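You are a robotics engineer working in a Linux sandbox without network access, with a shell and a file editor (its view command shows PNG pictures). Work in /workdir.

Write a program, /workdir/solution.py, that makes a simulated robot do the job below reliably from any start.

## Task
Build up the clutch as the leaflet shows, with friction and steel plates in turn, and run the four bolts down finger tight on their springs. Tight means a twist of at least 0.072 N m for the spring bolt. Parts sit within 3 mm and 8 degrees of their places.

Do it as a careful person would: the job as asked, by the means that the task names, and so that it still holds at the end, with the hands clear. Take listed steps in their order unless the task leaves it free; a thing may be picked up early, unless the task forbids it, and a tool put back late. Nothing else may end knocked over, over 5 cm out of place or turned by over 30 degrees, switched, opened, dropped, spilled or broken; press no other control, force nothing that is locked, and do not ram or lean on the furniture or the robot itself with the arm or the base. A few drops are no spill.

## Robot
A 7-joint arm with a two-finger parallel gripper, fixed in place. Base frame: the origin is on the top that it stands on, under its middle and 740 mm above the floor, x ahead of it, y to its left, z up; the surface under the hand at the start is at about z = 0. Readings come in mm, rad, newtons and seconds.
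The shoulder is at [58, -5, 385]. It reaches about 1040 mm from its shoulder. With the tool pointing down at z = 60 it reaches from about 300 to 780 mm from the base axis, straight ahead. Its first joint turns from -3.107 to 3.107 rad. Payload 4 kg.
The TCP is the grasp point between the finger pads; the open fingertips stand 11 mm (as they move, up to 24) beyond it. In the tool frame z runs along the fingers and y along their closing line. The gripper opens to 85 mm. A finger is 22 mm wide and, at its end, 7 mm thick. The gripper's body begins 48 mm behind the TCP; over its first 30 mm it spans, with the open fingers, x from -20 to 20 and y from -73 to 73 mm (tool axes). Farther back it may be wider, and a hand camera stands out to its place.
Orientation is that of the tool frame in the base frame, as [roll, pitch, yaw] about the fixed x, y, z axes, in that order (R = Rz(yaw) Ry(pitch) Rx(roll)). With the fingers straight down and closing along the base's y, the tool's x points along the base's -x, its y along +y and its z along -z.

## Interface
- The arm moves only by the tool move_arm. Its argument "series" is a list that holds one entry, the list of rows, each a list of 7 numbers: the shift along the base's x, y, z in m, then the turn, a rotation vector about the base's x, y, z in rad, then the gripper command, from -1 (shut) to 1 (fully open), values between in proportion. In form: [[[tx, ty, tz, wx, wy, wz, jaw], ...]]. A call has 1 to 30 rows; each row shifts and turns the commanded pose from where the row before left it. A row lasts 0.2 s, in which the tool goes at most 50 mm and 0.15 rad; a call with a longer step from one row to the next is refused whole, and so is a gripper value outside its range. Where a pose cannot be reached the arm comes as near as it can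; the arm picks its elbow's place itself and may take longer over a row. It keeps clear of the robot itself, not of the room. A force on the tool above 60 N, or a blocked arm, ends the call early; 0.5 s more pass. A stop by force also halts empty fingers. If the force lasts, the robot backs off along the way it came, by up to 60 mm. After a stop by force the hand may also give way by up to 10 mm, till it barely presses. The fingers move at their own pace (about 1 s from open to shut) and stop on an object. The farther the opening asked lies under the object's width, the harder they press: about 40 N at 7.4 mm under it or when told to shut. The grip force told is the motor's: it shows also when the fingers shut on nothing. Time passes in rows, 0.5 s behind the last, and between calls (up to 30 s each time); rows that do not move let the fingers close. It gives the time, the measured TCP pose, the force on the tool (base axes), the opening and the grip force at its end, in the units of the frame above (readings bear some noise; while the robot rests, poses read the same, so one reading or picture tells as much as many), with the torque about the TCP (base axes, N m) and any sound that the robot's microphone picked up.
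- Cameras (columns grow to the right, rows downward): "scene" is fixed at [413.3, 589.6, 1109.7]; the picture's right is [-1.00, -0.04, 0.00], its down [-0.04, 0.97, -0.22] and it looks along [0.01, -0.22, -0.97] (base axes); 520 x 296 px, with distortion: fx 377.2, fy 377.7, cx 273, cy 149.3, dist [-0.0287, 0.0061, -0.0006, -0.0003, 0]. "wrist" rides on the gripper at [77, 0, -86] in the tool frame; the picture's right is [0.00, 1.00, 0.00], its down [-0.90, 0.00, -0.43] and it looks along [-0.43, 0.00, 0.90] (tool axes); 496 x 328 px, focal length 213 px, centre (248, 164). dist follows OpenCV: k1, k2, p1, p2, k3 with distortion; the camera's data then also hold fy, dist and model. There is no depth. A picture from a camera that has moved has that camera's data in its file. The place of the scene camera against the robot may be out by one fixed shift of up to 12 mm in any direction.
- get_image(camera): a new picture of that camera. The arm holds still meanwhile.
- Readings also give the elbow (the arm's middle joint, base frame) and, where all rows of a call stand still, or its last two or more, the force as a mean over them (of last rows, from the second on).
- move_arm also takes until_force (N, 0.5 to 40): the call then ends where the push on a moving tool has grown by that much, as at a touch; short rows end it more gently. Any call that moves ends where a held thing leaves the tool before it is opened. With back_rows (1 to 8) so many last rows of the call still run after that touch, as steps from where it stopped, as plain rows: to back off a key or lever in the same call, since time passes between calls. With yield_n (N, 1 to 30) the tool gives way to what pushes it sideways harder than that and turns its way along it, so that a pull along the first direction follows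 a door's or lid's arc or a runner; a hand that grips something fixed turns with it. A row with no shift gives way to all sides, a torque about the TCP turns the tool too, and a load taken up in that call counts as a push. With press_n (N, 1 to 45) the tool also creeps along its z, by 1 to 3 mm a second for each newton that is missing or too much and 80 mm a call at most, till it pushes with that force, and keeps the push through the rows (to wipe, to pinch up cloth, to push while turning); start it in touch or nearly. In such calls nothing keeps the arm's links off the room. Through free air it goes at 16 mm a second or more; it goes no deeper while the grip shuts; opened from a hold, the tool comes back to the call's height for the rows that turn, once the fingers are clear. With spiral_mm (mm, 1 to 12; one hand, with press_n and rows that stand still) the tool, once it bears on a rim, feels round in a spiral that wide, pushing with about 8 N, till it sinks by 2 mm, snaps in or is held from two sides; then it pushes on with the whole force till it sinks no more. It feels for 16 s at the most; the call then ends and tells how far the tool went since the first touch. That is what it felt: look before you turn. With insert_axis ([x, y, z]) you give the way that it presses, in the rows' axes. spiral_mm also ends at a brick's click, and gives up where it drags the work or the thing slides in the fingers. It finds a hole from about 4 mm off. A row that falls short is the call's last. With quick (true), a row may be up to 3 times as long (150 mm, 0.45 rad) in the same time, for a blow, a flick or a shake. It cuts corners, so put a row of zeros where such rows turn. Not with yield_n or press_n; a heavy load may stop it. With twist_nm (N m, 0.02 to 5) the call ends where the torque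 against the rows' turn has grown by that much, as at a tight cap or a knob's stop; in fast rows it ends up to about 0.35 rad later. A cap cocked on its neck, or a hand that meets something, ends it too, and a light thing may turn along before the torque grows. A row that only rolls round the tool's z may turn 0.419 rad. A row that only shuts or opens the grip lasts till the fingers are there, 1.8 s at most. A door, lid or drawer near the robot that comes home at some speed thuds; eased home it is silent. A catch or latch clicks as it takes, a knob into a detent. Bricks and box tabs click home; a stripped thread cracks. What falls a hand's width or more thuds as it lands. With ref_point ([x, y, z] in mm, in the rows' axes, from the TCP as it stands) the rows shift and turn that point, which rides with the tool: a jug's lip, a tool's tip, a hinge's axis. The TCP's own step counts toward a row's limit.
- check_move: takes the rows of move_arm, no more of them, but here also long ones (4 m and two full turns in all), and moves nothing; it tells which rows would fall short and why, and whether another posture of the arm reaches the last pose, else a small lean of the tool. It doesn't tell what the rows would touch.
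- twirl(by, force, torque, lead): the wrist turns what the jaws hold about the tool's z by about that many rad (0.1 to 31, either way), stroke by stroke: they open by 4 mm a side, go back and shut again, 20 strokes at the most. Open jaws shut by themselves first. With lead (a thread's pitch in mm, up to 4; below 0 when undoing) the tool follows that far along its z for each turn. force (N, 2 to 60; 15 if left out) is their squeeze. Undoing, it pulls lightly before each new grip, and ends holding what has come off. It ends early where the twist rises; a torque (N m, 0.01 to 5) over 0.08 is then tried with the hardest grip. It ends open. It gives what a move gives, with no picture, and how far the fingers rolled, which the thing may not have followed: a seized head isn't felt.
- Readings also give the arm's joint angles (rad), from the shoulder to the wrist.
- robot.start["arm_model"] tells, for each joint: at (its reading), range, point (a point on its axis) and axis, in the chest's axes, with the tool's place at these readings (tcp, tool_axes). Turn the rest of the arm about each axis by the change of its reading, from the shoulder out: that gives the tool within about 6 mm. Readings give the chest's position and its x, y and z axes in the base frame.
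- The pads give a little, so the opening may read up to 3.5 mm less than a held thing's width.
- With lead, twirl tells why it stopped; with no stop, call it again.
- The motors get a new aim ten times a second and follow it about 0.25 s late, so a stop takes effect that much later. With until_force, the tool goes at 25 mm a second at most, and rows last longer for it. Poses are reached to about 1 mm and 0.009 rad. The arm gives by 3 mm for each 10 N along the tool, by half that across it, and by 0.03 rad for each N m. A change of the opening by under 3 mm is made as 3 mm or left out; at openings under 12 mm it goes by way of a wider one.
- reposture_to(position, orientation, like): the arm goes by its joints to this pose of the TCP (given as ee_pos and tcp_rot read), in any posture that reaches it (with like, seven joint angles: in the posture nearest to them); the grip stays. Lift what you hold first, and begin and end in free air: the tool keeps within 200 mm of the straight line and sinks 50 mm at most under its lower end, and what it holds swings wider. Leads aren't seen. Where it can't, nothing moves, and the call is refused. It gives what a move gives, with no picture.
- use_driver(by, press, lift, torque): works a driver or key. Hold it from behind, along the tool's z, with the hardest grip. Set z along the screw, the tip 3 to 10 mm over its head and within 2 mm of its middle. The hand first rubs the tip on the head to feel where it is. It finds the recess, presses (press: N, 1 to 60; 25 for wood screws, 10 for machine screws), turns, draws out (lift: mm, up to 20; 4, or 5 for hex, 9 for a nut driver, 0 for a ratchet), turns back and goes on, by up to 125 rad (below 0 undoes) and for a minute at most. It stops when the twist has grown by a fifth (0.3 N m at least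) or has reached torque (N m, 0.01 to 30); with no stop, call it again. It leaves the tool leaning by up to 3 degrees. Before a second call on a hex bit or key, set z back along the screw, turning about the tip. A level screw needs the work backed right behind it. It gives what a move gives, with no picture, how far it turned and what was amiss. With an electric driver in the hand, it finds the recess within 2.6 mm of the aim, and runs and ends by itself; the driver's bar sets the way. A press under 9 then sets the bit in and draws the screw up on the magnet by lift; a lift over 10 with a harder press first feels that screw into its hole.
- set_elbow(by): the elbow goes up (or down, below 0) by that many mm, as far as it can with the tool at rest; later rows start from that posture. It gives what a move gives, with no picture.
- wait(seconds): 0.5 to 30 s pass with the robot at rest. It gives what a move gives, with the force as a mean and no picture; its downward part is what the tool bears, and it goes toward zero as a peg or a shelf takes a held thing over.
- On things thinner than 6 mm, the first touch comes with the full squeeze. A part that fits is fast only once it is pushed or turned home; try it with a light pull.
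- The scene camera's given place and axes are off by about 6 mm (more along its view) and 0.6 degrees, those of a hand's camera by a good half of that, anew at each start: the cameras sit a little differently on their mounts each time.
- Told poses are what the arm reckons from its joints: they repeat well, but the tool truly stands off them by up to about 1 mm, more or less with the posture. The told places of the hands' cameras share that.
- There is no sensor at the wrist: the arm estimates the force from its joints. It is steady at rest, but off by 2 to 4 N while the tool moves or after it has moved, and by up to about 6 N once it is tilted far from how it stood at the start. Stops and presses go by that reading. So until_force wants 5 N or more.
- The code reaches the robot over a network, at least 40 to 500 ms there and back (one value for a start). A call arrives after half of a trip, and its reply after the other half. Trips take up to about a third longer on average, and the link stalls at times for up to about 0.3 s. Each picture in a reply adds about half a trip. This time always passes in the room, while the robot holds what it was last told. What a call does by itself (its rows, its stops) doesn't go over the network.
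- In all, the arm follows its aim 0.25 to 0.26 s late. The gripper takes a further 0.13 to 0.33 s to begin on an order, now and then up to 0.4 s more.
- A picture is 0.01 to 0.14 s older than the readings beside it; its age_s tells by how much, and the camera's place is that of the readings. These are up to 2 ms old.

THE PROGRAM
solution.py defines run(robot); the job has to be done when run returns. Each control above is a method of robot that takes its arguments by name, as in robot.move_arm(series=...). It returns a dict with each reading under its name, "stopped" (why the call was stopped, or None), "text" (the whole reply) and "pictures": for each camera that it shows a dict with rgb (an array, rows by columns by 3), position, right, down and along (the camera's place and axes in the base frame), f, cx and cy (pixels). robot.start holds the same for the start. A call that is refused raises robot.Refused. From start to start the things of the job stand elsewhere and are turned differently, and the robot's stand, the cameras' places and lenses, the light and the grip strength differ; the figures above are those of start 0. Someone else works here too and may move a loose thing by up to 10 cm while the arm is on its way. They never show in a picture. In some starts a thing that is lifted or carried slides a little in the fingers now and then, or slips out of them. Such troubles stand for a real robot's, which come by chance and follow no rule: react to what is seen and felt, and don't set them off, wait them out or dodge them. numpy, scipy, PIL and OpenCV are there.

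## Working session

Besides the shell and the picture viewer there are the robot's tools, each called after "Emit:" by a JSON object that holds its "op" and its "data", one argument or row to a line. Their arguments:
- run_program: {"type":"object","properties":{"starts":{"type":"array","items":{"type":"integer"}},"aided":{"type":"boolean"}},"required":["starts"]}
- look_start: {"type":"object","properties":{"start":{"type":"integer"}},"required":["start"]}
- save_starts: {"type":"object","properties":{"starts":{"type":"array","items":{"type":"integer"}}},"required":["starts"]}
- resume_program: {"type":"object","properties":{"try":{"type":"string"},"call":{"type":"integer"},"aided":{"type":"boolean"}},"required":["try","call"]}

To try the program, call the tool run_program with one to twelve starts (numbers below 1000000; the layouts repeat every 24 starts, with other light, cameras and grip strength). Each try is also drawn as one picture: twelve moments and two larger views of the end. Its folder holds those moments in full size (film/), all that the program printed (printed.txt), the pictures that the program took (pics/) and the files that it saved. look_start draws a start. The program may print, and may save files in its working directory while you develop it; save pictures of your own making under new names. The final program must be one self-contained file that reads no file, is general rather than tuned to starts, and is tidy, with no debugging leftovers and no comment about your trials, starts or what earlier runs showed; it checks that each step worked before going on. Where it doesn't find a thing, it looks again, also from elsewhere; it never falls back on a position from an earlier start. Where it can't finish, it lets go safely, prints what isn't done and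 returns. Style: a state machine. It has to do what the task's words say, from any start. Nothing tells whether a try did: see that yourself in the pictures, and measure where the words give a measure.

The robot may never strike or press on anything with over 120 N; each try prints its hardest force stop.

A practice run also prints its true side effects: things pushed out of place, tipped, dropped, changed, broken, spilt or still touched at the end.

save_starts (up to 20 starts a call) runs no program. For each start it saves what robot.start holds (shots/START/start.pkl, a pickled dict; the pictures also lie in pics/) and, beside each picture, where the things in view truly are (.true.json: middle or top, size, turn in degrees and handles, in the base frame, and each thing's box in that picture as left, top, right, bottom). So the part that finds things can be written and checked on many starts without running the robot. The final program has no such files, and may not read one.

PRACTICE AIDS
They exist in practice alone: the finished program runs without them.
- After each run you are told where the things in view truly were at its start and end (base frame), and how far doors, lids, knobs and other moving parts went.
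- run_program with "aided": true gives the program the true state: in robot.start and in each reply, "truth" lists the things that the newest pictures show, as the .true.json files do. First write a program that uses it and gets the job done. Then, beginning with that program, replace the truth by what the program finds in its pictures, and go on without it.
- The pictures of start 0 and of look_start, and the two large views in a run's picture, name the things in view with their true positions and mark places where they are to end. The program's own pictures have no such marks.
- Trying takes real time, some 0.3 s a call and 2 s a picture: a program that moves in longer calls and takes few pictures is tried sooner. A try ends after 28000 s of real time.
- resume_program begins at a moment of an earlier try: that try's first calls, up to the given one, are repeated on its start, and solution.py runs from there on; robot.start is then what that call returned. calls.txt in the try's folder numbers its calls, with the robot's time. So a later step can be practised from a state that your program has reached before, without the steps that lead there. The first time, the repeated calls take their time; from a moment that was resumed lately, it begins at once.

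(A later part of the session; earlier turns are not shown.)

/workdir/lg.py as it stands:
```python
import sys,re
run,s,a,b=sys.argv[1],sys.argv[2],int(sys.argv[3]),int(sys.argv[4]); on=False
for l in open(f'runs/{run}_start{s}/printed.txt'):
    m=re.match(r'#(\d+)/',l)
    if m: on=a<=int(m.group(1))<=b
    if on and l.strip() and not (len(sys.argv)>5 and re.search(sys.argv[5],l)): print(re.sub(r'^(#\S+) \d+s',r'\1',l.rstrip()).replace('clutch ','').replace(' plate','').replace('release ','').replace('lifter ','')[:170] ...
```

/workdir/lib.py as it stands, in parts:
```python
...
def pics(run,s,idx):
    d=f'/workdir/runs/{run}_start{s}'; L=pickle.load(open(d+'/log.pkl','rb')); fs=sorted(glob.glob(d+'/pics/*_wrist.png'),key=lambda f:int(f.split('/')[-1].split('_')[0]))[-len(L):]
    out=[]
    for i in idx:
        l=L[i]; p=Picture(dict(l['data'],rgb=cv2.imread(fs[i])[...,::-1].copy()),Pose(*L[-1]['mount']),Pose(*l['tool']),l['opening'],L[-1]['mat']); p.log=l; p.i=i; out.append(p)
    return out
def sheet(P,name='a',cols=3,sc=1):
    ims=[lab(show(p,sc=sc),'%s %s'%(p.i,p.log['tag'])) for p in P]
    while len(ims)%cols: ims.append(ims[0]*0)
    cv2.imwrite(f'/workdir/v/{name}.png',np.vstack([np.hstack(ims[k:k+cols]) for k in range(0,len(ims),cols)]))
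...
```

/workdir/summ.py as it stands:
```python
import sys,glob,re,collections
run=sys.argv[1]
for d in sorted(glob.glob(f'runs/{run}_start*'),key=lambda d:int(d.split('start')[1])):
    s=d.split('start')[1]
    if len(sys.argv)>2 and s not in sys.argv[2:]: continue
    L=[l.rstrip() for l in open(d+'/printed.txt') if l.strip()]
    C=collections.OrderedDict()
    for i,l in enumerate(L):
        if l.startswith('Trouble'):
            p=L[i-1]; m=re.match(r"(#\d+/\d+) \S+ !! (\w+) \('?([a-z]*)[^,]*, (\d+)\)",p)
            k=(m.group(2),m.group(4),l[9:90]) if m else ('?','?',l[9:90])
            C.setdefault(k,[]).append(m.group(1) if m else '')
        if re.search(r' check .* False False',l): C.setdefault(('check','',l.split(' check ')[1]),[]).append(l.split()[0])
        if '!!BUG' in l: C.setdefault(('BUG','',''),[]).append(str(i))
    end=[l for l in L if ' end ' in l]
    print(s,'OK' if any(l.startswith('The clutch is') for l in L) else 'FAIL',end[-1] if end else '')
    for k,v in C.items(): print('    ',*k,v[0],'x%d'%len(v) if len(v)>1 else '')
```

```bash
cd /workdir && cat src/i_hand.py src/j_job.py
```

```text
# ---------------------------------------------------------------------------------------------
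# Taking parts, putting them down and turning the bolts
# ---------------------------------------------------------------------------------------------

THREAD_PITCH = 1.0
TWIST = 0.18                                 # N m: finger tight, with a margin over the 0.072 asked for


class Hand:
    """Carries out planned grips, trimming each by a picture taken just before it."""

    def __init__(self, arm, eyes, bench):
        self.arm, self.eyes, self.bench = arm, eyes, bench

    def reach(self, part, grip):
        """Brings the open fingers round a part; returns the part's pose."""
        arm, bench, kind = self.arm, self.bench, part.kind
        part.shunned.append(grip.start.R @ grip.hold.R)
        arm.set_jaws(grip.gape)
        closing = grip.start.R @ grip.hold.R[:, 1]
        way_up = unit(UP - closing * closing[2])
        arm.travel((grip.start @ grip.hold).shifted(HOVER * way_up))
        lying = 0.3 < grip.start.tilt < 2.8
        free = freedoms((4, 4, 2, 0.02, 0.02, 0.04) if kind in PLATES else (4, 4, 0, 0, 0, 0.15 * lying))
        pose, quality = refit(kind, [self.eyes.snap()], grip.start, free, bench.hiders(part.middle, part),
                              bench.alike(part), kind is BOLT and grip.start.tilt < 0.1)
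        note("hover", kind.name, quality, pose.offset_from(grip.start))
        if quality < 0.45 or flat_distance(pose.p, grip.start.p) > 7:
            raise Trouble(f"the {kind.name} is not seen where it was")
        tool = pose @ grip.hold
        arm.settle(tool.shifted(24 * way_up))
        on_floor = kind in RINGS and grip.hold(finger_points(20))[:, 2].min() > 0
        beyond = 4 * on_floor
        short = arm.lower(tool.shifted(-beyond * UP), 7) - beyond
        if short > 2.5:
            raise Trouble(f"the fingers met something beside the {kind.name}")
        if arm.stopped and not on_floor:
            arm.lift(1)
        return pose

    def pick(self, part, grip):
        arm, kind = self.arm, part.kind
        part.measured = False
        pose = self.reach(part, grip)
        arm.set_jaws(0)
        note("grip", arm.opening, grip.pinch.width, arm.pose.offset_from(pose @ grip.hold))
        if not (-4 if grip.pinch.sure else -10) < arm.opening - grip.pinch.width < 3 or arm.opening < 3:
            raise Trouble(f"the {kind.name} was not gripped as planned")
        grip.hold = pose.inverse @ arm.pose
        grip.hold.p += grip.hold.R[:, 1] * ((grip.pinch.frame.p - grip.hold.p) @ grip.hold.R[:, 1])
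        self.take_load(part, grip)
        if arm.line(arm.pose.shifted(12 * UP), 5, touch=18):
            self.let_go(grip.gape)
            raise Trouble(f"the {kind.name} is caught on something")
        arm.lift(HOVER - 4)
        taken = grip.hold
        seen = self.check_hold(part, grip, self.eyes.snap(), 0.5 if kind in PLATES else 0.62) > 0.5
        if kind in PLATES and not (seen and angle_between(taken.R, grip.hold.R) < 0.2):
            arm.lower((pose @ taken).shifted(UP), 6)
            part.pose = pose
            self.let_go(grip.gape)
            raise Trouble(f"the {kind.name} has slid in the fingers and is put back")
        part.shunned.pop()

    def take_load(self, part, grip):
        kind = part.kind
        balls = (np.c_[(kind.radius - 7) * heading(TURNS), np.full(24, 9.0)] if kind in PLATES
                 else np.array([[*kind.middle, 16]]))
        self.arm.load = np.c_[grip.hold.local(balls[:, :3]), balls[:, 3]]
        part.pose = self.arm.pose @ grip.hold.inverse

    def check_hold(self, part, grip, picture, least):
        """Finds how the part sits in the fingers; returns how well it is seen there."""
        tool, kind = picture.tool, part.kind
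        pose = tool @ grip.hold.inverse

        def fit(spread, handicap):
            found, quality = refit(kind, [picture], pose, freedoms(spread, tool.R), [], self.bench.alike(part))
            return found, quality - handicap

        if kind in PLATES:
            fits, pivot = [fit((4, 2, 4, 0.06, 0.1, 0.06), 0)], tool @ level(0, 0, 18)
            for pitch, x, z, roll in itertools.product((0, -0.25, 0.25, -0.5, 0.5), (0, -6, 6), (0, 5), (0, -0.12, 0.12)):
                if max(quality for _, quality in fits) < 0.62:
                    slid = pivot @ Pose(vec(x, 0, z), rot(vec(roll, pitch, 0))) @ pivot.inverse @ pose
                    found, quality = trim_flat(kind, [picture], slid, [])
                    fits.append((found, quality - 0.04 - (abs(tool.local(found.p)[1] - tool.local(pose.p)[1]) > 8)))
        else:
            fits = [fit((3, 0.5, 0.3, 0, 0, 0), 0), fit((3, 0.5, 2, 0, 0.15, 0), 0.05)]
        found, quality = max(fits, key=lambda item: item[1])
        note("hold", kind.name, len(fits), fits[0][1], quality, found.offset_from(pose).reshape(2, 3) @ tool.R, self.arm.opening)
        if grip.pinch.sure and quality > least:
            grip.hold = found.inverse @ tool
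        self.take_load(part, grip)
        return quality

    def put(self, part, grip, target):
        """Carries the held part to a target, lowers it there and lets it go."""
        arm, kind = self.arm, part.kind
        target = replace(target, drop=target.drop + 2.5, lean=target.lean + 0.2)
        planner = Planner(arm, self.bench, part)
        _, choice = planner.best_goal(grip.pinch, grip.hold, target)
        if choice is None:
            raise NoWay(f"the {kind.name} cannot be put on the {target.name} as it is held")
        goal, rise = choice
        lowest = min(goal(kind.points())[:, 2].min(), (goal @ grip.hold)(finger_points(20))[:, 2].min())
        clear = max(target.top - lowest, rise)
        arm.travel((goal @ grip.hold).shifted((clear + 16) * UP))
        if target.name != "bench":
            picture = self.eyes.snap()
            quality = self.check_hold(part, grip, picture, 0.43)
            if quality <= 0.43 and (kind in PLATES or quality > 0.1):       # under that, glare has hidden it
                raise Trouble(f"the {kind.name} is not seen in the fingers")
            rise = planner.rises(grip.pinch, grip.hold, [goal], target.drop)[0]
            if rise > target.drop:
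                raise Trouble(f"the {kind.name} has slid in the fingers")
            goal = self.eyes.drift(picture, target.name, part) @ goal
        tool = (goal @ grip.hold).shifted(rise * UP)
        arm.settle(tool.shifted((clear - rise + 4) * UP))
        part.pose = goal.shifted(-target.fall * UP)
        self.insert(part, grip, tool, target)
        self.let_go(grip.pinch.width + LET_GO)
        self.rise_over(target.top)

    def insert(self, part, grip, tool, target):
        """Lowers the hand to a pose, feeling for the way in if the part meets a rim."""
        arm = self.arm
        short = arm.lower(tool.shifted(-target.press * UP), 6)
        note("down", bool(arm.stopped), arm.pose.offset_from(tool), arm.force)
        if target.snug and short > 1.5:
            arm.call("move_arm", series=[arm.still(2)], press_n=9, spiral_mm=4, insert_axis=[0, 0, -1])
            note("spiral", arm.pose.offset_from(tool), arm.force, arm.stopped[:150])
        if target.name != "bench" and (arm.pose.p[2] > tool.p[2] + 4 or flat_distance(arm.pose.p, tool.p) > 5.5):
            raise Trouble(f"the {part.kind.name} did not go in")
        if part.kind is BOLT and target.name == "basket" and not self.thread_holds(grip):
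            raise Trouble("the bolt's thread has not caught")

    def thread_holds(self, grip):
        """Gives the held bolt a first turn and tries it with a light pull."""
        arm = self.arm
        start = arm.pose
        axis = Pose(start(grip.hold.inverse.p))
        arm.line(axis.turned(-0.6) @ axis.inverse @ start, touch=15)
        arm.line(arm.pose.shifted(9 * UP), 3, touch=14)
        note("pull", arm.pose.offset_from(start), arm.force, arm.stopped[:60])
        return arm.pose.p[2] < start.p[2] + 3

    def let_go(self, opening):
        self.arm.load = None
        self.arm.set_jaws(opening)

    def rise_over(self, top):
        """Lifts the hand straight up till the fingertips are well over a height."""
        arm = self.arm
        arm.lift(max(top + 20 - arm.pose(finger_points(round(arm.opening)))[:, 2].min(), 20))

    def ease(self, ring, seat):
        """Presses lightly on a ring that has stuck above its seat, and works it into line."""
        arm = self.arm
        tools = [Pose(ring.middle + finger_reach(85) * UP, tool_down(yaw)) for yaw in TURNS]
        _, best = Planner(arm, self.bench, ring).cheapest(tools, np.zeros(len(tools)))
        if best is None:
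            raise NoWay(f"the {ring.kind.name} is out of reach")
        arm.open_wide()
        arm.travel(tools[best].shifted((POST_TOP + 10 - ring.middle[2]) * UP))
        arm.settle(tools[best].shifted(12 * UP))
        arm.lower(tools[best].shifted(-4 * UP), 6)
        sunk, period = min(arm.pose.p[2], tools[best].p[2]) - 2.5, 2 * PI / ring.kind.repeats
        turn = wrap(seat.yaw - ring.pose.yaw, period)
        strokes = [arm.rows_to(arm.pose.nudged(np.r_[(seat.p - ring.pose.p)[:2], 0, 0, 0, turn]), 1)]
        strokes += [[[0, 0, 0, 0, 0, side * 3 * STEP_RAD, 1.0]] * 4 for side in [1] + [-1] * int(period / 0.1 + 1)]
        for rows in strokes:
            arm.call("move_arm", series=[rows + arm.still(1)], press_n=5)
            note("ease", np.degrees(turn), arm.pose.offset_from(tools[best]), arm.force, arm.stopped[:100])
            if arm.pose.p[2] < sunk or arm.stopped:
                break
        self.rise_over(POST_TOP)

    def run_down(self, bolt):
        """Turns a bolt down by its head; tells whether the twist has risen to tight."""
        arm = self.arm
        hold = Pose((3.5 + finger_reach(HEAD_PINCH.width)) * UP, tool_down(0))
        _, grip = Planner(arm, self.bench, bolt).best_grip(HEAD_PINCH, hold)
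        if grip is None:
            raise NoWay("no way to turn a bolt")
        height, stops = self.reach(bolt, grip).p[2], 0
        bolt.shunned.pop()
        for _ in range(10):
            reading = arm.call("twirl", by=8, force=15, torque=TWIST, lead=THREAD_PITCH)
            arm.jaw = arm.opening / 42.5 - 1
            note("twirl", reading["fingers rolled"], arm.pose((0, 0, 20)) - bolt.pose.p, np.degrees(lean_of(arm.pose.R)), arm.opening, arm.stopped[:100])
            height = max(height - THREAD_PITCH * abs(reading["fingers rolled"]) / (2 * PI), BOLT_SEAT)
            stops = stops + 1 if "torque asked" in arm.stopped else 0
            head = arm.pose((0, 0, hold.p[2] - 6))
            arm.line(Pose(vec(*head[:2], height + hold.p[2]), swing(arm.pose.axis, -UP) @ arm.pose.R), 4, touch=12)
            if stops == 2:
                break
        self.rise_over(bolt.pose.p[2] + 10)
        bolt.pose = level(*bolt.pose.p[:2], height)
        return stops == 2


# ---------------------------------------------------------------------------------------------
# The job
# ---------------------------------------------------------------------------------------------

STEPS = [FRICTION, STEEL] * 3 + [FRICTION, PRESSURE, BEARING, PIN] + [SPRING] * 4 + [BOLT] * 4
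PATIENCE = 40                                # picks and troubles that one step may take


def seat(bench, kind):
    """The target in the clutch for the next part of a kind. The posts are filled crosswise."""
    def poses(z, count, place=(0, 0)):
        return [bench.basket @ level(*place[:2], z, 2 * PI * k / count) for k in range(count)]

    done = len(bench.fitted(kind))
    if kind in RINGS:
        height = FLANGE_TOP + PLATE_PAIR * done + 3 * (kind is STEEL)
        return Target("basket", poses(RIM_TOP + 5, kind.repeats), 12, POST_TOP, fall=RIM_TOP + 5 - height)
    if kind is PRESSURE:
        return Target("basket", poses(PLATE_SEAT, 4), 8, POST_TOP, 0.5, snug=True)
    if kind is BEARING:
        return Target("basket", poses(BEARING_SEAT, 8), 3.5, POST_TOP, 0.3, snug=True, press=2)
    if kind is PIN:
        return Target("basket", poses(PIN_SEAT, 8), 6, POST_TOP, 0.3, snug=True)
    if kind is SPRING:
        return Target("basket", poses(SPRING_SEAT, 24, POSTS[done]), 10, SPRING_TOP, 0.4, snug=True)
    return Target("basket", poses(THREAD_START, 24, POSTS[done]), 2, THREAD_START + 4, 0.27, [HEAD_PINCH],
                  snug=True, press=4)


def seat_pose(bench, kind):
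    target = seat(bench, kind)
    return target.poses[0].shifted(-target.fall * UP)


def parking(bench, part, tilts, drop=10):
    """The target for laying a part aside at one of some tilts.

    A ring goes onto free rails, as a steel plate cannot be pinched off the bare mat. A lying part
    is to point sideways from the arm, where the hand can lean to take it again.
    """
    if part.kind in RINGS:
        others = [other.middle for other in bench.loose(*PLATES) if other is not part]
        spots = [spot for spot in bench.rests if all(flat_distance(spot, other) > 120 for other in others)]
        floor, tilts = RAIL_TOP + 6, [np.eye(3)]
    else:
        spots, floor = bench.free_spots(part.kind.radius + 25, bench.basket((0, 270, 0)), part)[:2], 0.5
    turns = [rot_z(yaw) @ tilt for yaw in TURNS[::2] for tilt in tilts]
    return Target("bench", [part.kind.resting(spot, R, floor) for spot in spots for R in turns
                            if abs(R[:2, 2] @ unit((spot - SHOULDER)[:2])) < 0.55], drop, 24)


def targets(bench, part, wanted):
    """Where a part may go next, the most useful first.

    One that cannot be fitted as it lies is turned up by stages: on the mat, and a bolt at last
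    in the block's wide hole. One that is not wanted yet is laid aside.
    """
    kind, tilt = part.kind, np.degrees(part.pose.tilt)
    if wanted and (kind in PLATES or tilt < 20):
        yield seat(bench, kind)
    if kind is BOLT and tilt < 85:
        yield Target("block", [bench.block @ level(*WIDE_HOLE, yaw) for yaw in TURNS], 9, 27, snug=True)
    for rest in {BOLT: (61, 110), PIN: (0, 90, 120)}.get(kind, (0,)):
        if rest < tilt - 20 or kind.circles is not None:
            sides = (-1, 1) if rest else (1,)
            yield parking(bench, part, [rot_y(np.radians(side * rest)) for side in sides])
    if kind.circles is None:
        yield replace(parking(bench, part, [part.pose.R]), pinches=rough_pinches(part))


def fallbacks(bench, part, grip, target):
    """Where a held part may go after a trouble: the target again, then aside or back."""
    yield from (target, target)
    yield parking(bench, part, [grip.start.R], 25)
    yield Target("bench", [grip.start.shifted(UP)], 25, grip.start.p[2] + 24, PI / 2)


class Job:
    """The state machine. Each state is a method that returns the next state."""

    def __init__(self, robot):
        self.bench = Bench(min(265, robot.start["ee_pos"][2] - 40))
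        self.arm = Arm(robot, self.airspace)
        self.eyes = Eyes(self.arm, self.bench)
        self.hand = Hand(self.arm, self.eyes, self.bench)
        self.part = self.grip = self.target = self.fallbacks = None
        self.pictures = []                   # close pictures of the part that is being worked on
        self.hints = {}                      # for a kind, where a missing part was last known
        self.effort = 0                      # picks and troubles since the last part was fitted

    @property
    def steps_left(self):
        left = list(STEPS)
        for part in self.bench.fitted():
            left.remove(part.kind)
        return left

    def airspace(self):
        return self.bench.airspace(None if self.arm.load is None else self.part)

    def run(self, state):
        while state is not None:
            try:
                state = state()
            except Exception as trouble:
                print(f"Trouble: {trouble}")
                self.effort += 1
                state = self.dropped if isinstance(trouble, Dropped) else self.recover
            if state is not None and self.effort > PATIENCE:
                state = self.give_up

    def learn(self):
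        """Finds the station and takes stock of the parts."""
        self.eyes.learn_station()
        return self.choose

    def choose(self):
        """Picks the part to work on: the next that is wanted, or a plate that lies on it."""
        bench, self.grip = self.bench, None
        for bolt in bench.fitted(BOLT):
            if not bolt.tight:
                self.part = bolt
                return self.check
        if not self.steps_left:
            return self.finish
        for plate in bench.loose(PRESSURE):
            hidden = [kind for kind in RINGS if bench.missing(kind)]
            covers = any(flat_distance(ring.middle, plate.middle) < 118 for ring in bench.loose(*RINGS))
            if 6 < plate.pose.p[2] < 40 and (covers or hidden) and self.steps_left[0] in RINGS:
                self.hints.update((kind, plate.middle) for kind in hidden)
                self.part = plate
                return self.inspect
        parts = bench.loose(self.steps_left[0])
        if not parts:
            return self.search
        self.part = min(parts, key=self.bother)
        return self.inspect

    def bother(self, part):
        """A rank for parts of a kind: one that is in the way goes first, one that fails last."""
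        in_the_way = (flat_distance(part.middle, self.bench.block(WIDE_HOLE)) < 12
                      or flat_distance(part.middle, self.bench.basket.p) < 60)
        return (not in_the_way, part.failures // 3, part is not self.part,
                flat_distance(part.middle, self.arm.pose.p))

    def search(self):
        """Looks for a missing part: round its last place, else over the whole station."""
        bench, eyes, kind = self.bench, self.eyes, self.steps_left[0]
        self.part = None
        self.arm.open_wide()
        if kind not in PLATES:
            eyes.follow_block()
        if kind in self.hints:
            bench.take_stock(eyes.look_about(self.hints.pop(kind) * [1, 1, 0]), [kind])
            return self.choose
        radius, turn = ((300, 0.0), (210, 0.3), (420, -0.2))[self.effort // 3 % 3]
        pictures = eyes.survey(radius, turn) + eyes.look_about(bench.basket.p)
        bench.overview = pictures if radius == 300 else bench.overview
        bench.take_stock(pictures, [kind])
        if bench.loose(kind):
            return self.choose
        bench.empty.clear()
        self.effort += 2
        self.part = Part(kind, seat_pose(bench, kind))
        bench.parts.append(self.part)
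        return self.check

    def inspect(self):
        """Measures the part in close pictures."""
        part = self.part
        self.arm.open_wide()
        self.pictures = self.eyes.inspect(part, 2.1 * self.effort if part.failures else None)
        if self.pictures is not None:
            if part.failures % 3 == 2 or part.kind is BOLT and 0.3 < part.pose.tilt < 1.5:
                self.eyes.follow_block()
            return self.plan
        self.bench.parts.remove(part)
        self.bench.empty.append((part.kind, part.middle))
        self.hints[part.kind] = part.middle
        raise Trouble(f"the {part.kind.name} is not where it was thought to be")

    def plan(self):
        """Finds a target for the part and a grip that suits it."""
        bench, part = self.bench, self.part
        clutter = bench.clutter(self.pictures, part.middle)
        for margin in (0, 4):
            planner = Planner(self.arm, bench, part, [Shrunk(clutter, margin)])
            for target in targets(bench, part, part.kind is self.steps_left[0]):
                grip = planner.plan(target) if target.poses else None
                if grip is not None:
                    self.grip, self.target, self.fallbacks = grip, target, fallbacks(bench, part, grip, target)
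                    return self.pick
        raise NoWay(f"no way to grip the {part.kind.name}")

    def pick(self):
        self.effort += 1
        self.hand.pick(self.part, self.grip)
        return self.put

    def put(self):
        self.hand.put(self.part, self.grip, self.target)
        return self.check if self.target.name == "basket" else self.choose

    def check(self):
        """Looks whether the part sits on its seat."""
        part, self.grip = self.part, None
        if not part.fitted:
            part.pose = seat_pose(self.bench, part.kind)
        self.arm.open_wide()
        pose, was_fitted = self.eyes.verify(part), part.fitted
        part.fitted = part.measured = part.sits_at(pose)
        if part.fitted:
            if not was_fitted:
                self.effort = 0
                self.bench.empty.clear()
            if part.kind is not BOLT:
                return self.choose
            part.tight &= pose.p[2] < BOLT_SEAT + 3
            part.pose = level(*part.pose.p[:2], max(pose.p[2], BOLT_SEAT))
            return self.choose if part.tight else self.tighten
        self.effort += 1
        part.failures += 1
        if pose is None:
            return self.inspect
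        part.pose, part.measured, self.pictures = pose, True, []
        centred = flat_distance(pose.p, self.bench.basket.p) < 8
        return self.ease if part.kind in RINGS and centred and part.failures % 4 else self.plan

    def ease(self):
        """Works a ring that has stuck on the basket down onto its seat."""
        self.hand.ease(self.part, seat_pose(self.bench, self.part.kind))
        return self.check

    def tighten(self):
        self.effort += 2
        self.part.tight = self.hand.run_down(self.part)
        return self.check

    def dropped(self):
        """Takes a part that has slipped out to lie under the hand, or on its seat if that is near."""
        part = self.part
        place = (self.arm.pose @ self.grip.hold.inverse)(part.kind.middle)
        if self.target.name == "basket" and flat_distance(place, self.target.poses[0].p) < 40:
            part.pose = seat_pose(self.bench, part.kind)
        else:
            part.pose = level(*place[:2], 12 - part.kind.middle[2])
        return self.recover

    def recover(self):
        """Gets the hand clear after a trouble. A held part goes to the next of its fallbacks."""
        arm, bench, part = self.arm, self.bench, self.part
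        if bench.block is None:
            return self.learn
        if arm.load is None and self.grip is not None and arm.opening < self.grip.gape - 3:
            arm.set_jaws(self.grip.gape)
        if arm.pose.p[2] < 200:
            with contextlib.suppress(Trouble):
                arm.lift(45)
        if part not in bench.loose():
            return self.choose
        part.failures += 1
        if arm.load is None:
            near = flat_distance(part.pose.p, seat_pose(bench, part.kind).p) < 8
            return self.check if near and part.kind is self.steps_left[0] else self.choose
        self.target = next(self.fallbacks, None)
        if self.target is not None:
            return self.put
        self.set_down()
        return self.choose

    def set_down(self):
        """Lowers the held part onto whatever is under it and lets it go."""
        arm, part = self.arm, self.part
        arm.lower(arm.pose.shifted(-arm.pose.p[2] * UP), 6)
        part.pose = arm.pose @ self.grip.hold.inverse
        self.hand.let_go(self.grip.pinch.width + LET_GO)
        arm.lift(50)

    def finish(self):
        """Checks that the turning has left the pin in its place, and draws the hand back."""
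        bench = self.bench
        self.part, = bench.fitted(PIN)
        if not self.part.sits_at(self.eyes.verify(self.part)):
            return self.check
        self.eyes.look_round([(bench.basket.p, 400, 0.1)])
        print("The clutch is built up and its four bolts are finger tight.")
        return None

    def give_up(self):
        """Lets go safely and says what is not done."""
        try:
            if self.arm.load is not None:
                self.set_down()
            self.arm.lift(40)
        except Trouble as trouble:
            print(f"Trouble: {trouble}")
        left = [f"fit a {kind.name}" for kind in self.steps_left]
        left += ["tighten a bolt"] * (BOLT.count - sum(bolt.tight for bolt in self.bench.fitted(BOLT)))
        print("Not done: " + ", ".join(left or ["the last check"]))
        return None


def run(robot):
    job = Job(robot)
    job.run(job.learn)
```

```bash
cd /workdir && python summ.py 025
```

```text
96 FAIL #378/113 911s end 3 cpu 198.84
     put 0 injected #66/20 
     put 1 injected #117/33 
     check  steel plate False False inspect #129/37 x6
     put 3 injected #209/58 
     inspect 3 the steel plate is not where it was thought to be #228/66 
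     plan 3 no way to grip the steel plate #304/89 
     check  steel plate False False ease #350/104 
     pick 3 the steel plate is not seen where it was #377/113 
97 FAIL #579/180 1037s end 8 cpu 98.60
     put 4 injected #194/48 
     check  friction plate False False plan #205/52 
     put 8 injected #337/82 
     inspect 8 the release bearing is not where it was thought to be #348/86 x10
     check  release bearing False False inspect #458/135 
98 FAIL #517/161 1120s end 7 cpu 172.12
     put 2 injected #97/30 
     check  friction plate False False inspect #108/34 x3
     put 3 injected #160/48 
     check  steel plate False False inspect #171/52 
     put 4 injected #223/66 
     put 5 injected #283/84 
     put 6 injected #335/97 
     put 7 injected #400/115 
     inspect 7 the pressure plate is not where it was thought to be #411/119 
     check  pressure plate False False inspect #442/134 x4
     plan 7 no way to grip the pressure plate #446/136 
     pick 7 the pressure plate was not gripped as planned #468/144 x3
99 FAIL #1428/392 2957s end 15 cpu 199.45
     pick 5 the steel plate has slid in the fingers and is put back #216/57 
     put 6 injected #265/68 
     put 8 injected #349/88 
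     check  release bearing False False inspect #360/92 
     inspect 8 the release bearing is not where it was thought to be #368/96 x8
     put 9 injected #643/212 
     check  lifter pin False False inspect #654/216 
     inspect 9 the lifter pin is not where it was thought to be #662/220 
     put 10 injected #762/243 
     check  spring False False inspect #773/247 x2
     inspect 10 the spring is not where it was thought to be #781/251 
     put 12 injected #852/269 
     put 14 injected #1112/326 
     check  bolt False False inspect #1123/330 x2
     put 14 the bolt did not go in #1172/342 
     put 15 the bolt cannot be put on the block as it is held #1306/366 x3
     put 15 injected #1390/380 
     inspect 15 the bolt is not where it was thought to be #1409/388 
100 FAIL #342/97 788s end 3 cpu 170.11
     put 0 injected #70/20 
     check  friction plate False False inspect #82/24 
     put 2 injected #169/45 
     put 3 injected #221/58 
     check  steel plate False False inspect #232/62 
     pick 3 a pose is out of reach #243/67 x4
     inspect 3 the steel plate is not where it was thought to be #287/84 
     check  steel plate False False ease #320/93 x2
101 FAIL #452/112 845s end 7 cpu 108.45
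     put 4 injected #186/48 
     pick 5 the steel plate has slid in the fingers and is put back #237/61 
     put 6 injected #290/72 
     pick 7 the part slipped out of the fingers #342/85 
     put 7 injected #362/89 
     inspect 7 the pressure plate is not where it was thought to be #373/93 
     pick 7 the pressure plate was not gripped as planned #391/99 x5
102 FAIL #1427/325 4131s end 17 cpu 275.35
     put 0 injected #51/16 
     put 1 injected #106/29 
     put 3 injected #183/49 
     put 4 injected #239/62 
     put 5 injected #290/75 
     put 6 injected #360/88 
     check  friction plate False False plan #371/92 
     put 7 injected #412/101 
     check  pressure plate False False inspect #423/105 x2
     plan 7 no way to grip the pressure plate #431/109 
     inspect 7 the pressure plate is not where it was thought to be #448/117 
     put 12 injected #609/159 
     check  spring False False inspect #620/163 x2
     inspect 12 the spring is not where it was thought to be #628/167 
     pick 13 the spring was not gripped as planned #676/181 
     put 13 injected #742/193 
     inspect 13 the spring is not where it was thought to be #761/201 
     put 14 injected #951/238 
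     check  bolt False False inspect #962/242 
     inspect 14 the bolt is not where it was thought to be #970/246 
     inspect 14 no view of a place #1030/256 x4
     put 15 the bolt did not go in #1141/276 
     put 15 the bolt's thread has not caught #1256/297 
103 FAIL #591/186 1256s end 8 cpu 135.75
     put 0 no clear way to a pose #64/20 
     put 0 the friction plate is not seen in the fingers #69/21 
     check  friction plate False False ease #87/26 
     put 1 injected #118/32 
     put 2 injected #168/45 
     put 6 no clear way to a pose #306/79 
     put 6 the part slipped out of the fingers #309/79 
     check  friction plate False False inspect #320/83 
     put 8 injected #397/103 
     check  release bearing False False inspect #408/107 x3
     inspect 8 the release bearing is not where it was thought to be #416/111 x6
104 FAIL #987/267 2063s end 14 cpu 560.92
     put 0 injected #70/20 
     check  friction plate False False inspect #82/24 x2
     put 1 injected #134/38 
     put 2 injected #185/51 
     put 3 injected #248/69 
     check  steel plate False False inspect #259/73 
     put 4 injected #309/87 
     put 5 injected #368/103 
     put 7 injected #447/123 
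     inspect 7 the pressure plate is not where it was thought to be #458/127 
     put 7 no clear way to a pose #477/134 
     put 12 injected #637/173 
     check  spring False False inspect #648/177 
     inspect 12 the spring is not where it was thought to be #656/181 
     pick 13 the spring was not gripped as planned #703/195 x2
     inspect 13 the spring is not where it was thought to be #728/202 
     plan 14 no way to grip the bolt #820/223 x7
     put 14 injected #916/242 
     check  bolt False False inspect #927/246 
     inspect 14 the bolt is not where it was thought to be #935/250 x3
105 FAIL #378/99 703s end 8 cpu 117.78
     put 2 injected #122/34 
     put 6 injected #261/68 
     put 7 injected #311/81 
     inspect 7 the pressure plate is not where it was thought to be #322/85 
     put 8 injected #373/99 
     inspect 8 no view of a place #376/99 x13
106 FAIL #838/231 1986s end 12 cpu 791.51
     put 1 injected #94/27 
     put 2 injected #148/40 
     check  friction plate False False inspect #159/44 x2
     put 3 injected #208/58 
     check  steel plate False False inspect #219/62 
     pick 3 a pose is out of reach #230/67 
     put 4 injected #279/80 
     check  friction plate False False plan #290/84 
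     put 5 injected #337/96 
     pick 5 a pose is out of reach #349/100 
     put 6 injected #407/114 
     pick 7 the pressure plate is not seen where it was #459/131 
     put 7 the pressure plate cannot be put on the basket as it is held #478/137 x3
     put 11 injected #686/177 
     inspect 11 the spring is not where it was thought to be #698/181 
     put 12 injected #744/192 
     inspect 12 the spring is not where it was thought to be #755/196 
     plan 12 no way to grip the spring #768/202 x12
107 FAIL #400/123 859s end 7 cpu 93.08
     pick 2 the part slipped out of the fingers #117/34 
     put 5 injected #215/59 
     pick 5 the part slipped out of the fingers #234/64 
     put 7 injected #309/83 
     check  pressure plate False False inspect #320/87 x6
     plan 7 no way to grip the pressure plate #326/90 x7
```

```bash
cd /workdir && python lg.py 025 105 370 380 | head -12; echo ----; python lg.py 025 97 335 470 | head -70; echo; python lg.py 025 103 395 440 | head -40
```

```text
#370/99 hold bearing 2 1.00 1.00 [-0.2 -0.1 0.0 | -0.0 0.0 -0.0] 25.70
#371/99 inject bearing [6.4 43.4 72.4]
#373/99 !! put ('bearing', 8) tcp [6.4 42.9 146.4] w 0.00
Trouble: injected
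#376/99 !! inspect ('bearing', 8) tcp [6.6 43.0 190.8] w 85.20
Trouble: no view of a place
#377/99 !! inspect ('bearing', 8) tcp [6.4 43.3 237.0] w 85.20
Trouble: no view of a place
#377/99 !! inspect ('bearing', 8) tcp [6.4 43.3 237.0] w 85.20
Trouble: no view of a place
#377/99 !! inspect ('bearing', 8) tcp [6.4 43.3 237.0] w 85.20
Trouble: no view of a place
----
#335/82 inject bearing [25.4 39.3 72.4]
#337/82 !! put ('bearing', 8) tcp [25.9 39.0 131.2] w 0.00
Trouble: injected
#344/84 measure bearing 2 0.35 [44.4 64.2 1.2] 0.00
#346/85 measure bearing 3 0.35 [44.6 64.4 1.5] 0.00
#348/86 measure bearing 2 0.43 [40.6 61.2 -3.6] 0.00
#348/86 !! inspect ('bearing', 8) tcp [91.7 105.5 150.1] w 85.10
Trouble: the bearing is not where it was thought to be
#351/87 block 0.96 [-0.1 -0.5 0.0 | 0.0 0.0 -0.0]
#357/90 search [('rel', [-358, 145, 70])]
#361/92 measure bearing 2 0.18 [-369.7 123.1 91.9] 0.00
#363/93 measure bearing 3 0.16 [-363.6 175.7 82.5] 0.00
#366/94 measure bearing 2 0.19 [-345.8 126.3 93.8] 0.00
#366/94 !! inspect ('bearing', 8) tcp [-401.8 101.0 113.6] w 85.10
Trouble: the bearing is not where it was thought to be
#369/95 block 1.00 [-0.1 -0.1 0.0 | 0.0 0.0 0.0]
#375/98 search [('rel', [-42, 187, 18])]
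#379/100 measure bearing 2 0.38 [-54.9 179.5 40.1] 0.00
#381/101 measure bearing 3 0.36 [-53.1 180.2 40.0] 0.00
#383/102 measure bearing 2 0.38 [-53.5 187.5 39.9] 0.00
#383/102 !! inspect ('bearing', 8) tcp [-23.7 205.4 91.3] w 85.10
Trouble: the bearing is not where it was thought to be
#386/103 block 0.95 [-0.2 0.2 0.0 | 0.0 0.0 0.1]
#392/106 search [('rel', [-123, -158, 10])]
#398/108 measure bearing 2 0.34 [-100.2 -178.9 19.1] 0.00
#400/109 measure bearing 3 0.25 [-105.0 -177.7 15.3] 0.00
#402/110 measure bearing 2 0.34 [-125.7 -175.9 15.8] 0.00
#402/110 !! inspect ('bearing', 8) tcp [-135.6 -145.6 85.6] w 85.10
Trouble: the bearing is not where it was thought to be
#405/111 block 0.87 [0.7 -0.0 0.0 | 0.0 0.0 -0.2]
#411/114 search [('rel', [35, 163, 33])]
#416/116 measure bearing 2 0.40 [36.5 181.0 41.7] 0.00
#418/117 measure bearing 3 0.30 [36.3 180.7 42.2] 0.00
#420/118 measure bearing 2 0.02 [44.3 173.4 24.0] 0.00
#420/118 !! inspect ('bearing', 8) tcp [38.2 155.1 111.1] w 85.10
Trouble: the bearing is not where it was thought to be
#423/119 block 0.92 [-0.3 -0.2 0.0 | 0.0 0.0 0.2]
#429/122 search []
#431/123 block 0.84 [0.2 -0.0 0.0 | 0.0 0.0 -0.1]
#434 REFUSED [0.2, 0.08, 0.1, 2.21, -0.02, 0.92, -0.09] [1.46, 0.27, 0.0, 2.05, -0.16, 1.0, -0.57] [308.0, 29.0, 288.0] [50.0, 290.0, 274.0] False  it found no way there;
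#450/131 search [('rel', [0, 0, 76])]
#454/133 seat bearing 0.41 0 [0.8 -0.1 1.3 | 0.5 0.2 0.0]
#458/135 seat bearing 0.38 0 [-1.0 3.0 -0.8 | 0.0 0.0 -89.9]
#458/135 check bearing False False inspect
#462/137 measure bearing 2 0.41 [0.8 13.6 106.0] 0.00
#464/138 measure bearing 3 0.36 [-1.1 -1.3 76.1] 0.00
#466/139 measure bearing 2 0.33 [-12.9 11.1 97.3] 0.00
#466/139 !! inspect ('bearing', 8) tcp [-2.8 2.6 154.6] w 85.10
Trouble: the bearing is not where it was thought to be
#469/140 block 0.93 [-0.1 0.2 0.0 | 0.0 0.0 0.1]

#395/103 inject bearing [-12.3 -10.5 72.4]
#397/103 !! put ('bearing', 8) tcp [-11.8 -10.9 129.8] w 0.00
Trouble: injected
#404/105 seat bearing 0.39 0 [2.6 0.2 -0.5 | -0.0 -0.0 -180.0]
#408/107 seat bearing 0.35 0 [-2.2 0.4 -0.8 | -0.0 -0.0 -180.0]
#408/107 check bearing False False inspect
#412/109 measure bearing 2 0.38 [-9.2 -6.4 102.2] 0.00
#414/110 measure bearing 3 0.34 [-5.7 -11.1 106.2] 0.00
#416/111 measure bearing 2 0.42 [22.6 -1.8 89.7] 0.00
#416/111 !! inspect ('bearing', 8) tcp [0.4 3.5 154.3] w 85.20
Trouble: the bearing is not where it was thought to be
#419/112 block 0.81 [0.4 -0.0 0.0 | 0.0 0.0 0.0]
#425/115 search [('rel', [108, 181, 10])]
#429/117 measure bearing 2 0.40 [99.7 180.8 10.2] 0.00
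#432/118 measure bearing 3 0.34 [99.6 180.8 10.3] 0.00
#437/119 measure bearing 2 0.25 [94.9 172.5 24.0] 0.00
#437/119 !! inspect ('bearing', 8) tcp [131.4 171.9 83.3] w 85.20
Trouble: the bearing is not where it was thought to be
#440/120 block 0.84 [-0.5 0.2 0.0 | 0.0 0.0 -0.1]
```

```bash
cd /workdir && cat src/c_vision.py
```

```text
# ---------------------------------------------------------------------------------------------
# Pictures and the fitting of outlines
# ---------------------------------------------------------------------------------------------

NO_SHIFT = Pose(np.zeros(3))
CAMERA_ON_TOOL = Pose(vec(77, 0, -86), np.array([[0, -0.902, -0.432], [1, 0, 0], [0, -0.432, 0.902]]))


def ramp(values, low, high):
    return np.clip((values - low) / (high - low), 0, 1).astype(np.float32)


def sample(image, uv):
    """Bilinear samples of an image; zero outside it."""
    flat = np.clip(uv.reshape(-1, 2), -1e4, 1e4).astype(np.float32)
    count = len(flat)
    flat = np.vstack([flat, np.zeros((512 - count % 512, 2), np.float32)]).reshape(-1, 512, 2)
    values = cv2.remap(image, flat, None, cv2.INTER_LINEAR)
    return values.reshape(-1, *image.shape[2:])[:count].reshape(uv.shape[:-1] + image.shape[2:])


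def told_camera(data):
    u, _, vt = np.linalg.svd(np.stack([data["right"], data["down"], data["along"]], 1))
    return Pose(vec(*data["position"]), u @ vt)


class Picture:
    """A picture with its camera. Those of the hand camera know the tool's pose and opening."""

    def __init__(self, data, mount=NO_SHIFT, tool=None, opening=None, mat=None):
        self.rgb = np.asarray(data["rgb"], np.float32)
        self.told = told_camera(data)
        self.camera = self.told @ mount
        self.focal = vec(data["f"], data.get("fy", data["f"]))
        self.centre = vec(data["cx"], data["cy"])
        self.dist = vec(*data["dist"]) if data.get("dist") is not None else np.zeros(5)
        self.tool, self.opening = tool, opening
        self.smooth = cv2.GaussianBlur(self.rgb, (0, 0), 0.6)
        self.free = np.ones(self.rgb.shape[:2], np.float32)
        self.free[:2], self.free[-2:], self.free[:, :2], self.free[:, -2:] = 0, 0, 0, 0
        if tool is not None:
            self.mask_hand()
        self.set_mat(vec(100, 100, 100) if mat is None else mat)

    def set_mat(self, mat):
        """Colours are judged as log ratios to the colour of the bench mat."""
        tone = np.log((self.smooth + 6) / (mat + 6)).astype(np.float32)
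        self.red = tone[..., 0] - tone[..., 1]
        self.yellow = tone[..., 1] - tone[..., 2]
        self.warm = tone[..., 0] - tone[..., 2]
        self.bright = tone[..., 1]

    def mask_hand(self):
        fingers, links = finger_points(self.opening), hand_balls(self.opening)[:-len(BODY_BALLS)]
        links = (links[:, None, :3] + 10 * np.vstack([np.eye(3), -np.eye(3)])).reshape(-1, 3)
        hand = np.zeros(self.free.shape, np.uint8)
        for points, side in itertools.product((fingers, links), (-1, 1)):
            self.fill(hand, self.tool(points[side * points[:, 1] >= 0]))
        self.fill(hand, self.tool(list(itertools.product((-20, 20), (-40, 40), (-48, -60)))))
        self.free[cv2.dilate(hand, np.ones((3, 3))) > 0] = 0

    def fill(self, mask, points, value=1):
        """Paints the convex hull of some points into a mask."""
        uv = self.project(points)
        uv = np.round(16 * uv[np.abs(uv).max(1) < 5e3]).astype(np.int32)
        if len(uv) > 2:
            cv2.fillConvexPoly(mask, cv2.convexHull(uv), value, shift=4)

    def cover(self, solids, grow=0):
        """The pixels that the solids take up."""
        mask = np.zeros(self.free.shape, np.uint8)
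        for solid in solids:
            for piece in solid.pieces():
                self.fill(mask, piece)
        return cv2.dilate(mask, np.ones((2 * grow + 1, 2 * grow + 1))) > 0

    def project(self, points):
        q = self.camera.local(points)
        xy = q[..., :2] / np.maximum(q[..., 2:], 1e-3)
        if self.dist.any():
            k1, k2, p1, p2, k3 = self.dist
            x, y = xy[..., 0], xy[..., 1]
            r2 = np.minimum(x * x + y * y, 2.5)
            gain = 1 + r2 * (k1 + r2 * (k2 + r2 * k3))
            xy = np.stack([x * gain + 2 * p1 * x * y + p2 * (r2 + 2 * x * x),
                           y * gain + p1 * (r2 + 2 * y * y) + 2 * p2 * x * y], -1)
        return self.centre + self.focal * xy

    def rays(self, uv):
        """The directions in which pixels of an undistorted picture look."""
        xy = (uv - self.centre) / self.focal
        return unit(np.concatenate([xy, np.ones_like(xy[..., :1])], -1)) @ self.camera.R.T

    def at(self, image, points):
        return sample(image, self.project(points))

    def sees(self, points, solids=()):
        """Which points are in the picture and hidden by neither the hand nor the solids."""
        points = np.asarray(points, float)
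        seen = self.at(self.free, points) > 0.99
        if solids:
            steps = np.r_[1.5:30:2.0, 30:130:5.0][:, None]
            way = points[..., None, :] + steps * unit(self.camera.p - points)[..., None, :]
            seen &= clearance(solids, way, table=False) > -0.3
        return seen

    def find_edges(self, points, tangents, reach):
        """For points of an outline: picture normals, the offsets of the nearest edges, validity."""
        uv = self.project(points)
        along = unit(self.project(points + 0.1 * tangents) - uv)
        normal = np.stack([-along[:, 1], along[:, 0]], 1)
        offsets = np.arange(-reach - 0.5, reach + 0.51, 0.25)
        profile = sample(self.smooth, uv[:, None] + offsets[:, None] * normal[:, None])
        slope = np.linalg.norm(profile[:, 4:] - profile[:, :-4], axis=-1)
        offsets = offsets[2:-2]
        best = (slope * np.exp(-0.5 * (offsets / reach) ** 2)).argmax(1)
        peak = slope[np.arange(len(best)), best]
        near = np.abs(offsets - offsets[best][:, None]) <= 1
        weight = np.maximum(slope - 0.6 * peak[:, None], 0) * near
        offset = (weight * offsets).sum(1) / (weight.sum(1) + 1e-9)
        return normal, offset, (best > 0) & (best < len(offsets) - 1) & (peak > 6)

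    def edge_strength(self, points, tangents):
        """How plainly an edge runs through each point along its tangent, from 0 to 1."""
        uv = self.project(points)
        along = 0.7 * unit(self.project(points + 0.1 * tangents) - uv)
        across = np.stack([-along[..., 1], along[..., 0]], -1)
        slopes = [np.linalg.norm(sample(self.smooth, uv + d) - sample(self.smooth, uv - d), axis=-1)
                  for d in (across, along)]
        slope = np.maximum(slopes[0] - slopes[1], 0)
        return slope / (slope + 15) * (sample(self.free, uv) > 0.99)

    def edge_planes(self):
        """For each pixel, how plain an edge is there and the normal of its plane with the camera."""
        slopes = np.stack(np.gradient(self.smooth, axis=(0, 1)), -1)
        sizes = np.linalg.norm(slopes, axis=-1)
        slope = np.take_along_axis(slopes, sizes.argmax(-1)[..., None, None], 2)[:, :, 0]
        uv = np.moveaxis(np.indices(self.free.shape)[::-1], 0, -1)
        normal = unit(np.cross(self.rays(uv), self.rays(uv + unit(slope) * [1, -1])))
        return ramp(sizes.max(-1), 2, 7) * self.free, normal.astype(np.float32)


class Grid:
    """A level square of cells onto which pictures are laid."""

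    def __init__(self, centre, half, cell, height):
        self.cell = cell
        ticks = np.arange(-int(half / cell), int(half / cell) + 1) * cell
        x, y = np.meshgrid(centre[0] + ticks, centre[1] + ticks)
        self.points = np.stack([x, y, np.full_like(x, height)], -1)

    def mosaic(self, pictures, feature):
        """A feature of the pictures on the grid, nearer cameras counting more, and where seen."""
        total, weight = 0.0, 0.0
        for picture in pictures:
            uv = picture.project(self.points)
            span = np.linalg.norm(self.points - picture.camera.p, axis=-1)
            share = (sample(picture.free, uv) > 0.99) * (300 / span) ** 10
            total, weight = total + share * sample(feature(picture), uv), weight + share
        return (total / (weight + 1e-12)).astype(np.float32), weight > 0

    def matches(self, image, template, radius, yaws, count, apart):
        """The best places of a template as (score, level pose).

        The template maps x and y to a list of (region, weight); the score is the weighted sum of
        the image's means over the regions.
        """
        ticks = np.arange(-int(radius / self.cell), int(radius / self.cell) + 1) * self.cell
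        x, y = np.meshgrid(ticks, ticks)
        best, turn = np.full(image.shape, -9.0), np.zeros(image.shape)
        for yaw in yaws:
            c, s = np.cos(yaw), np.sin(yaw)
            kernel = sum(weight * region / region.sum()
                         for region, weight in template(c * x + s * y, c * y - s * x))
            score = cv2.filter2D(image, -1, kernel.astype(np.float32),
                                 borderType=cv2.BORDER_CONSTANT)
            turn[score > best] = yaw
            best = np.maximum(best, score)
        found = []
        for _ in range(count):
            k = np.unravel_index(best.argmax(), best.shape)
            found.append((float(best[k]), level(*self.points[k], turn[k])))
            best[flat_distance(self.points, self.points[k]) < apart] = -9
        return found


@dataclass
class Outline:
    """Edge points of a shape. Where the wall under an edge faces the camera, its foot counts."""
    points: np.ndarray
    tangents: np.ndarray
    walls: np.ndarray                        # outward normals times the wall's height

    def __add__(self, other):
        return Outline(np.vstack([self.points, other.points]),
                       np.vstack([self.tangents, other.tangents]),
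                       np.vstack([self.walls, other.walls]))

    def moved(self, pose):
        return Outline(pose(self.points), self.tangents @ pose.R.T, self.walls @ pose.R.T)

    def repeated(self, count):
        copies = [self.moved(level(0, 0, 0, 2 * PI * k / count)) for k in range(count)]
        return sum(copies[1:], copies[0])

    def seen_from(self, pose, eye):
        """The points and tangents in the base frame, and how far each can be trusted."""
        sight = unit(pose.local(eye) - self.points)
        facing = (self.walls * sight).sum(1)
        points = self.points - np.outer((facing > 0) * np.linalg.norm(self.walls, axis=1), UP)
        return pose(points), self.tangents @ pose.R.T, np.where(facing > 0.3, 0.4, 1.0)


def arc(radius, z, count, start=0.0, end=2 * PI, wall=0.0, centre=(0, 0)):
    """Edge points on a circle; wall is the height under it, below zero for a bore."""
    angles = start + (end - start) * (np.arange(count) + 0.5) / count
    return Outline(radius * heading(angles) + [*centre, z], heading(angles + PI / 2),
                   wall * heading(angles))


def stroke(start, end, count, wall=0.0):
    """Edge points on a level line whose wall is on its right."""
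    start, end = vec(*start), vec(*end)
    along = np.tile(unit(end - start), (count, 1))
    points = start + np.outer((np.arange(count) + 0.5) / count, end - start)
    return Outline(points, along, wall * np.cross(along, UP))


def rectangle(half_x, half_y, z, count, wall=0.0):
    sides = (stroke((half_x, -half_y, z), (half_x, half_y, z), count, wall)
             + stroke((half_x, half_y, z), (-half_x, half_y, z), count, wall))
    return sides.repeated(2)


def scan_outline(pictures, outline, poses, hiders=lambda pose: ()):
    """How well the pictures' edges bear out an outline at each of some poses near each other."""
    scores = np.zeros(len(poses))
    for picture in pictures:
        points, tangents, trust = outline.seen_from(poses[0], picture.camera.p)
        seen = picture.sees(points, hiders(poses[0]))
        points, tangents = poses[0].local(points[seen]), tangents[seen] @ poses[0].R
        p, R = np.array([pose.p for pose in poses]), np.array([pose.R.T for pose in poses])
        scores += picture.edge_strength(points @ R + p[:, None], tangents @ R) @ trust[seen]
    return scores / (len(pictures) * len(outline.points))


def slide_outline(pictures, outline, pose, span, step, hiders=lambda pose: ()):
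    """The level shift of a pose, by span at most, at which an outline fits the pictures best."""
    ticks = np.arange(-int(span / step), int(span / step) + 1) * step
    poses = [pose] + [pose.shifted((x, y, 0)) for x in ticks for y in ticks]
    return poses[scan_outline(pictures, outline, poses, hiders).argmax()]


def freedoms(spread, axes=np.eye(3)):
    """Columns for how far a pose may be off: three shifts and three turns along some axes."""
    return linalg.block_diag(axes, axes) * spread


def fit_outline(pictures, outline, pose, free, reaches, hiders=lambda pose: (), mount=None):
    """Moves an outline onto the edges in the pictures; returns its pose and the share that fits.

    With a mount, the hand camera's error is fitted too, and returned as a third value.
    """
    share, drift = 0.0, np.zeros(6)
    if mount is not None:
        spread = vec(5, 5, 8, 0.012, 0.012, 0.012)
        free = linalg.block_diag(free, freedoms(spread))
        drift = np.r_[drift, mount.offset_from(NO_SHIFT) / spread]
    for reach in reaches:
        rows, misses, weights, looked = [], [], [], 0
        for picture in pictures:
            points, tangents, trust = outline.seen_from(pose, picture.camera.p)
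            seen = picture.sees(points, hiders(pose))
            if seen.sum() < 3:
                continue
            looked += seen.sum()
            normal, offset, valid = picture.find_edges(points[seen], tangents[seen], reach)
            points, normal = points[seen][valid], normal[valid] * picture.focal
            q = picture.camera.local(points)
            pull = np.c_[normal, -(normal * q[:, :2]).sum(1) / q[:, 2]] / q[:, 2:]
            push = pull @ picture.camera.R.T
            columns = [push, np.cross(points - pose.p, push)]
            rows.append(np.hstack(columns + ([] if mount is None else [-pull, -np.cross(q, pull)])))
            misses.append(offset[valid])
            weights.append(trust[seen][valid])
        if not looked:
            break
        rows, misses, weights = np.vstack(rows) @ free, np.concatenate(misses), np.concatenate(weights)
        step = np.zeros(len(drift))
        for scale in (0.6 * reach, 0.4 * reach, 0.25 * reach, 0.25 * reach):
            w = weights / (1 + ((misses - rows @ step) / scale) ** 2) ** 2
            step = np.linalg.solve((rows.T * w) @ rows + np.eye(len(drift)),
                                   (rows.T * w) @ misses - drift)
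        pose, drift = pose.nudged(free @ step), drift + step
        share = float((np.abs(misses - rows @ step) < 0.7).sum() / looked)
        if mount is not None:
            mount = mount @ NO_SHIFT.nudged((free @ step)[6:])
            for picture in pictures:
                picture.camera = picture.told @ mount
    return (pose, share) if mount is None else (pose, share, mount)


class Patch:
    """The piece of a picture round a small part, with how much each pixel is of its colour."""
    FINE = 4

    def __init__(self, picture, place, size, colour, hiders=(), alike=()):
        """Pixels behind the hiders or on solids that are alike in colour do not count."""
        self.picture = picture
        depth = max(picture.camera.local(place)[2], 50.0)
        half = int(size * picture.focal[0] / depth * 1.25) + 3
        self.corner = np.round(picture.project(place)) - half
        uv = np.stack(np.meshgrid(*[np.arange(2 * half + 1)] * 2), -1) + self.corner
        self.share = sample(colour(picture), uv)
        self.weight = sample(picture.free * ~picture.cover(alike, 1), uv)
        if hiders:
            span = np.linalg.norm(place - picture.camera.p) - 10
            seen = picture.sees(picture.camera.p + span * picture.rays(uv[::3, ::3]), hiders)
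            self.weight *= cv2.resize(seen.astype(np.float32), self.share.shape)

    def draw(self, pieces, pose):
        fine = np.zeros(np.multiply(self.share.shape, self.FINE), np.uint8)
        for piece in pieces:
            uv = (self.picture.project(pose(piece)) - self.corner + 0.5) * self.FINE - 0.5
            uv -= 0.6 * unit(uv - uv.mean(0))           # filling takes in the border's pixels
            hull = cv2.convexHull(np.round(16 * np.clip(uv, -2e3, 2e3)).astype(np.int32))
            cv2.fillConvexPoly(fine, hull, 255, shift=4)
        image = cv2.resize(fine, self.share.shape, interpolation=cv2.INTER_AREA)
        return cv2.GaussianBlur(image.astype(np.float32) / 255, (0, 0), 0.7)

    def misses(self, pieces, pose):
        return ((self.share - self.draw(pieces, pose)) * self.weight).ravel()

    def overlap(self, pieces, pose):
        """How well the shape and the colour cover each other, from 0 to 1."""
        drawn = self.draw(pieces, pose)
        near = self.weight * (cv2.dilate(drawn, np.ones((13, 13))) > 0.3)
        both, either = np.minimum(drawn, self.share) * near, np.maximum(drawn, self.share) * near
        return float(1.05 * both.sum() / (either.sum() + 0.05 * drawn.sum() + 1e-6))


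def fit_silhouette(patches, pieces, pose, free, rounds=8):
    """Moves a shape onto its colour in the patches; returns its pose and the mean overlap."""
    sizes = np.linalg.norm(free * vec(1, 1, 1, 10, 10, 10)[:, None], axis=0)
    free, nudges = free[:, sizes > 0.05], 0.5 / sizes[sizes > 0.05]
    drift = np.zeros(len(nudges))

    def misses(at):
        return np.concatenate([patch.misses(pieces, at) for patch in patches])

    for _ in range(rounds):
        rows = np.stack([(misses(pose.nudged(-size * way)) - misses(pose.nudged(size * way))) / (2 * size)
                         for way, size in zip(free.T, nudges)], 1)
        step = np.linalg.solve(rows.T @ rows + np.eye(len(drift)), rows.T @ misses(pose) - drift)
        pose, drift = pose.nudged(free @ step), drift + step
        if np.abs(step / nudges).max() < 0.05:
            break
    return pose, float(np.mean([patch.overlap(pieces, pose) for patch in patches]))
```

```bash
cd /workdir && cat > t34.py <<'E'
exec(open('lib.py').read())
P=pics('025',97,[83,84,132,136])+pics('025',103,[104,105,108,110])+pics('025',105,[99])
sheet(P)
E
python t34.py; ls runs/025_start105 runs/025_start105/film | head -40
```

```text
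runs/025_start105:
calls.txt
ck.pkl
film
film.png
log.pkl
ov.pkl
pics
printed.txt
solution.py

runs/025_start105/film:
00_0s.png
01_32s.png
02_58s.png
03_103s.png
04_131s.png
05_169s.png
06_214s.png
07_269s.png
08_335s.png
09_439s.png
10_568s.png
11_703s.png
```

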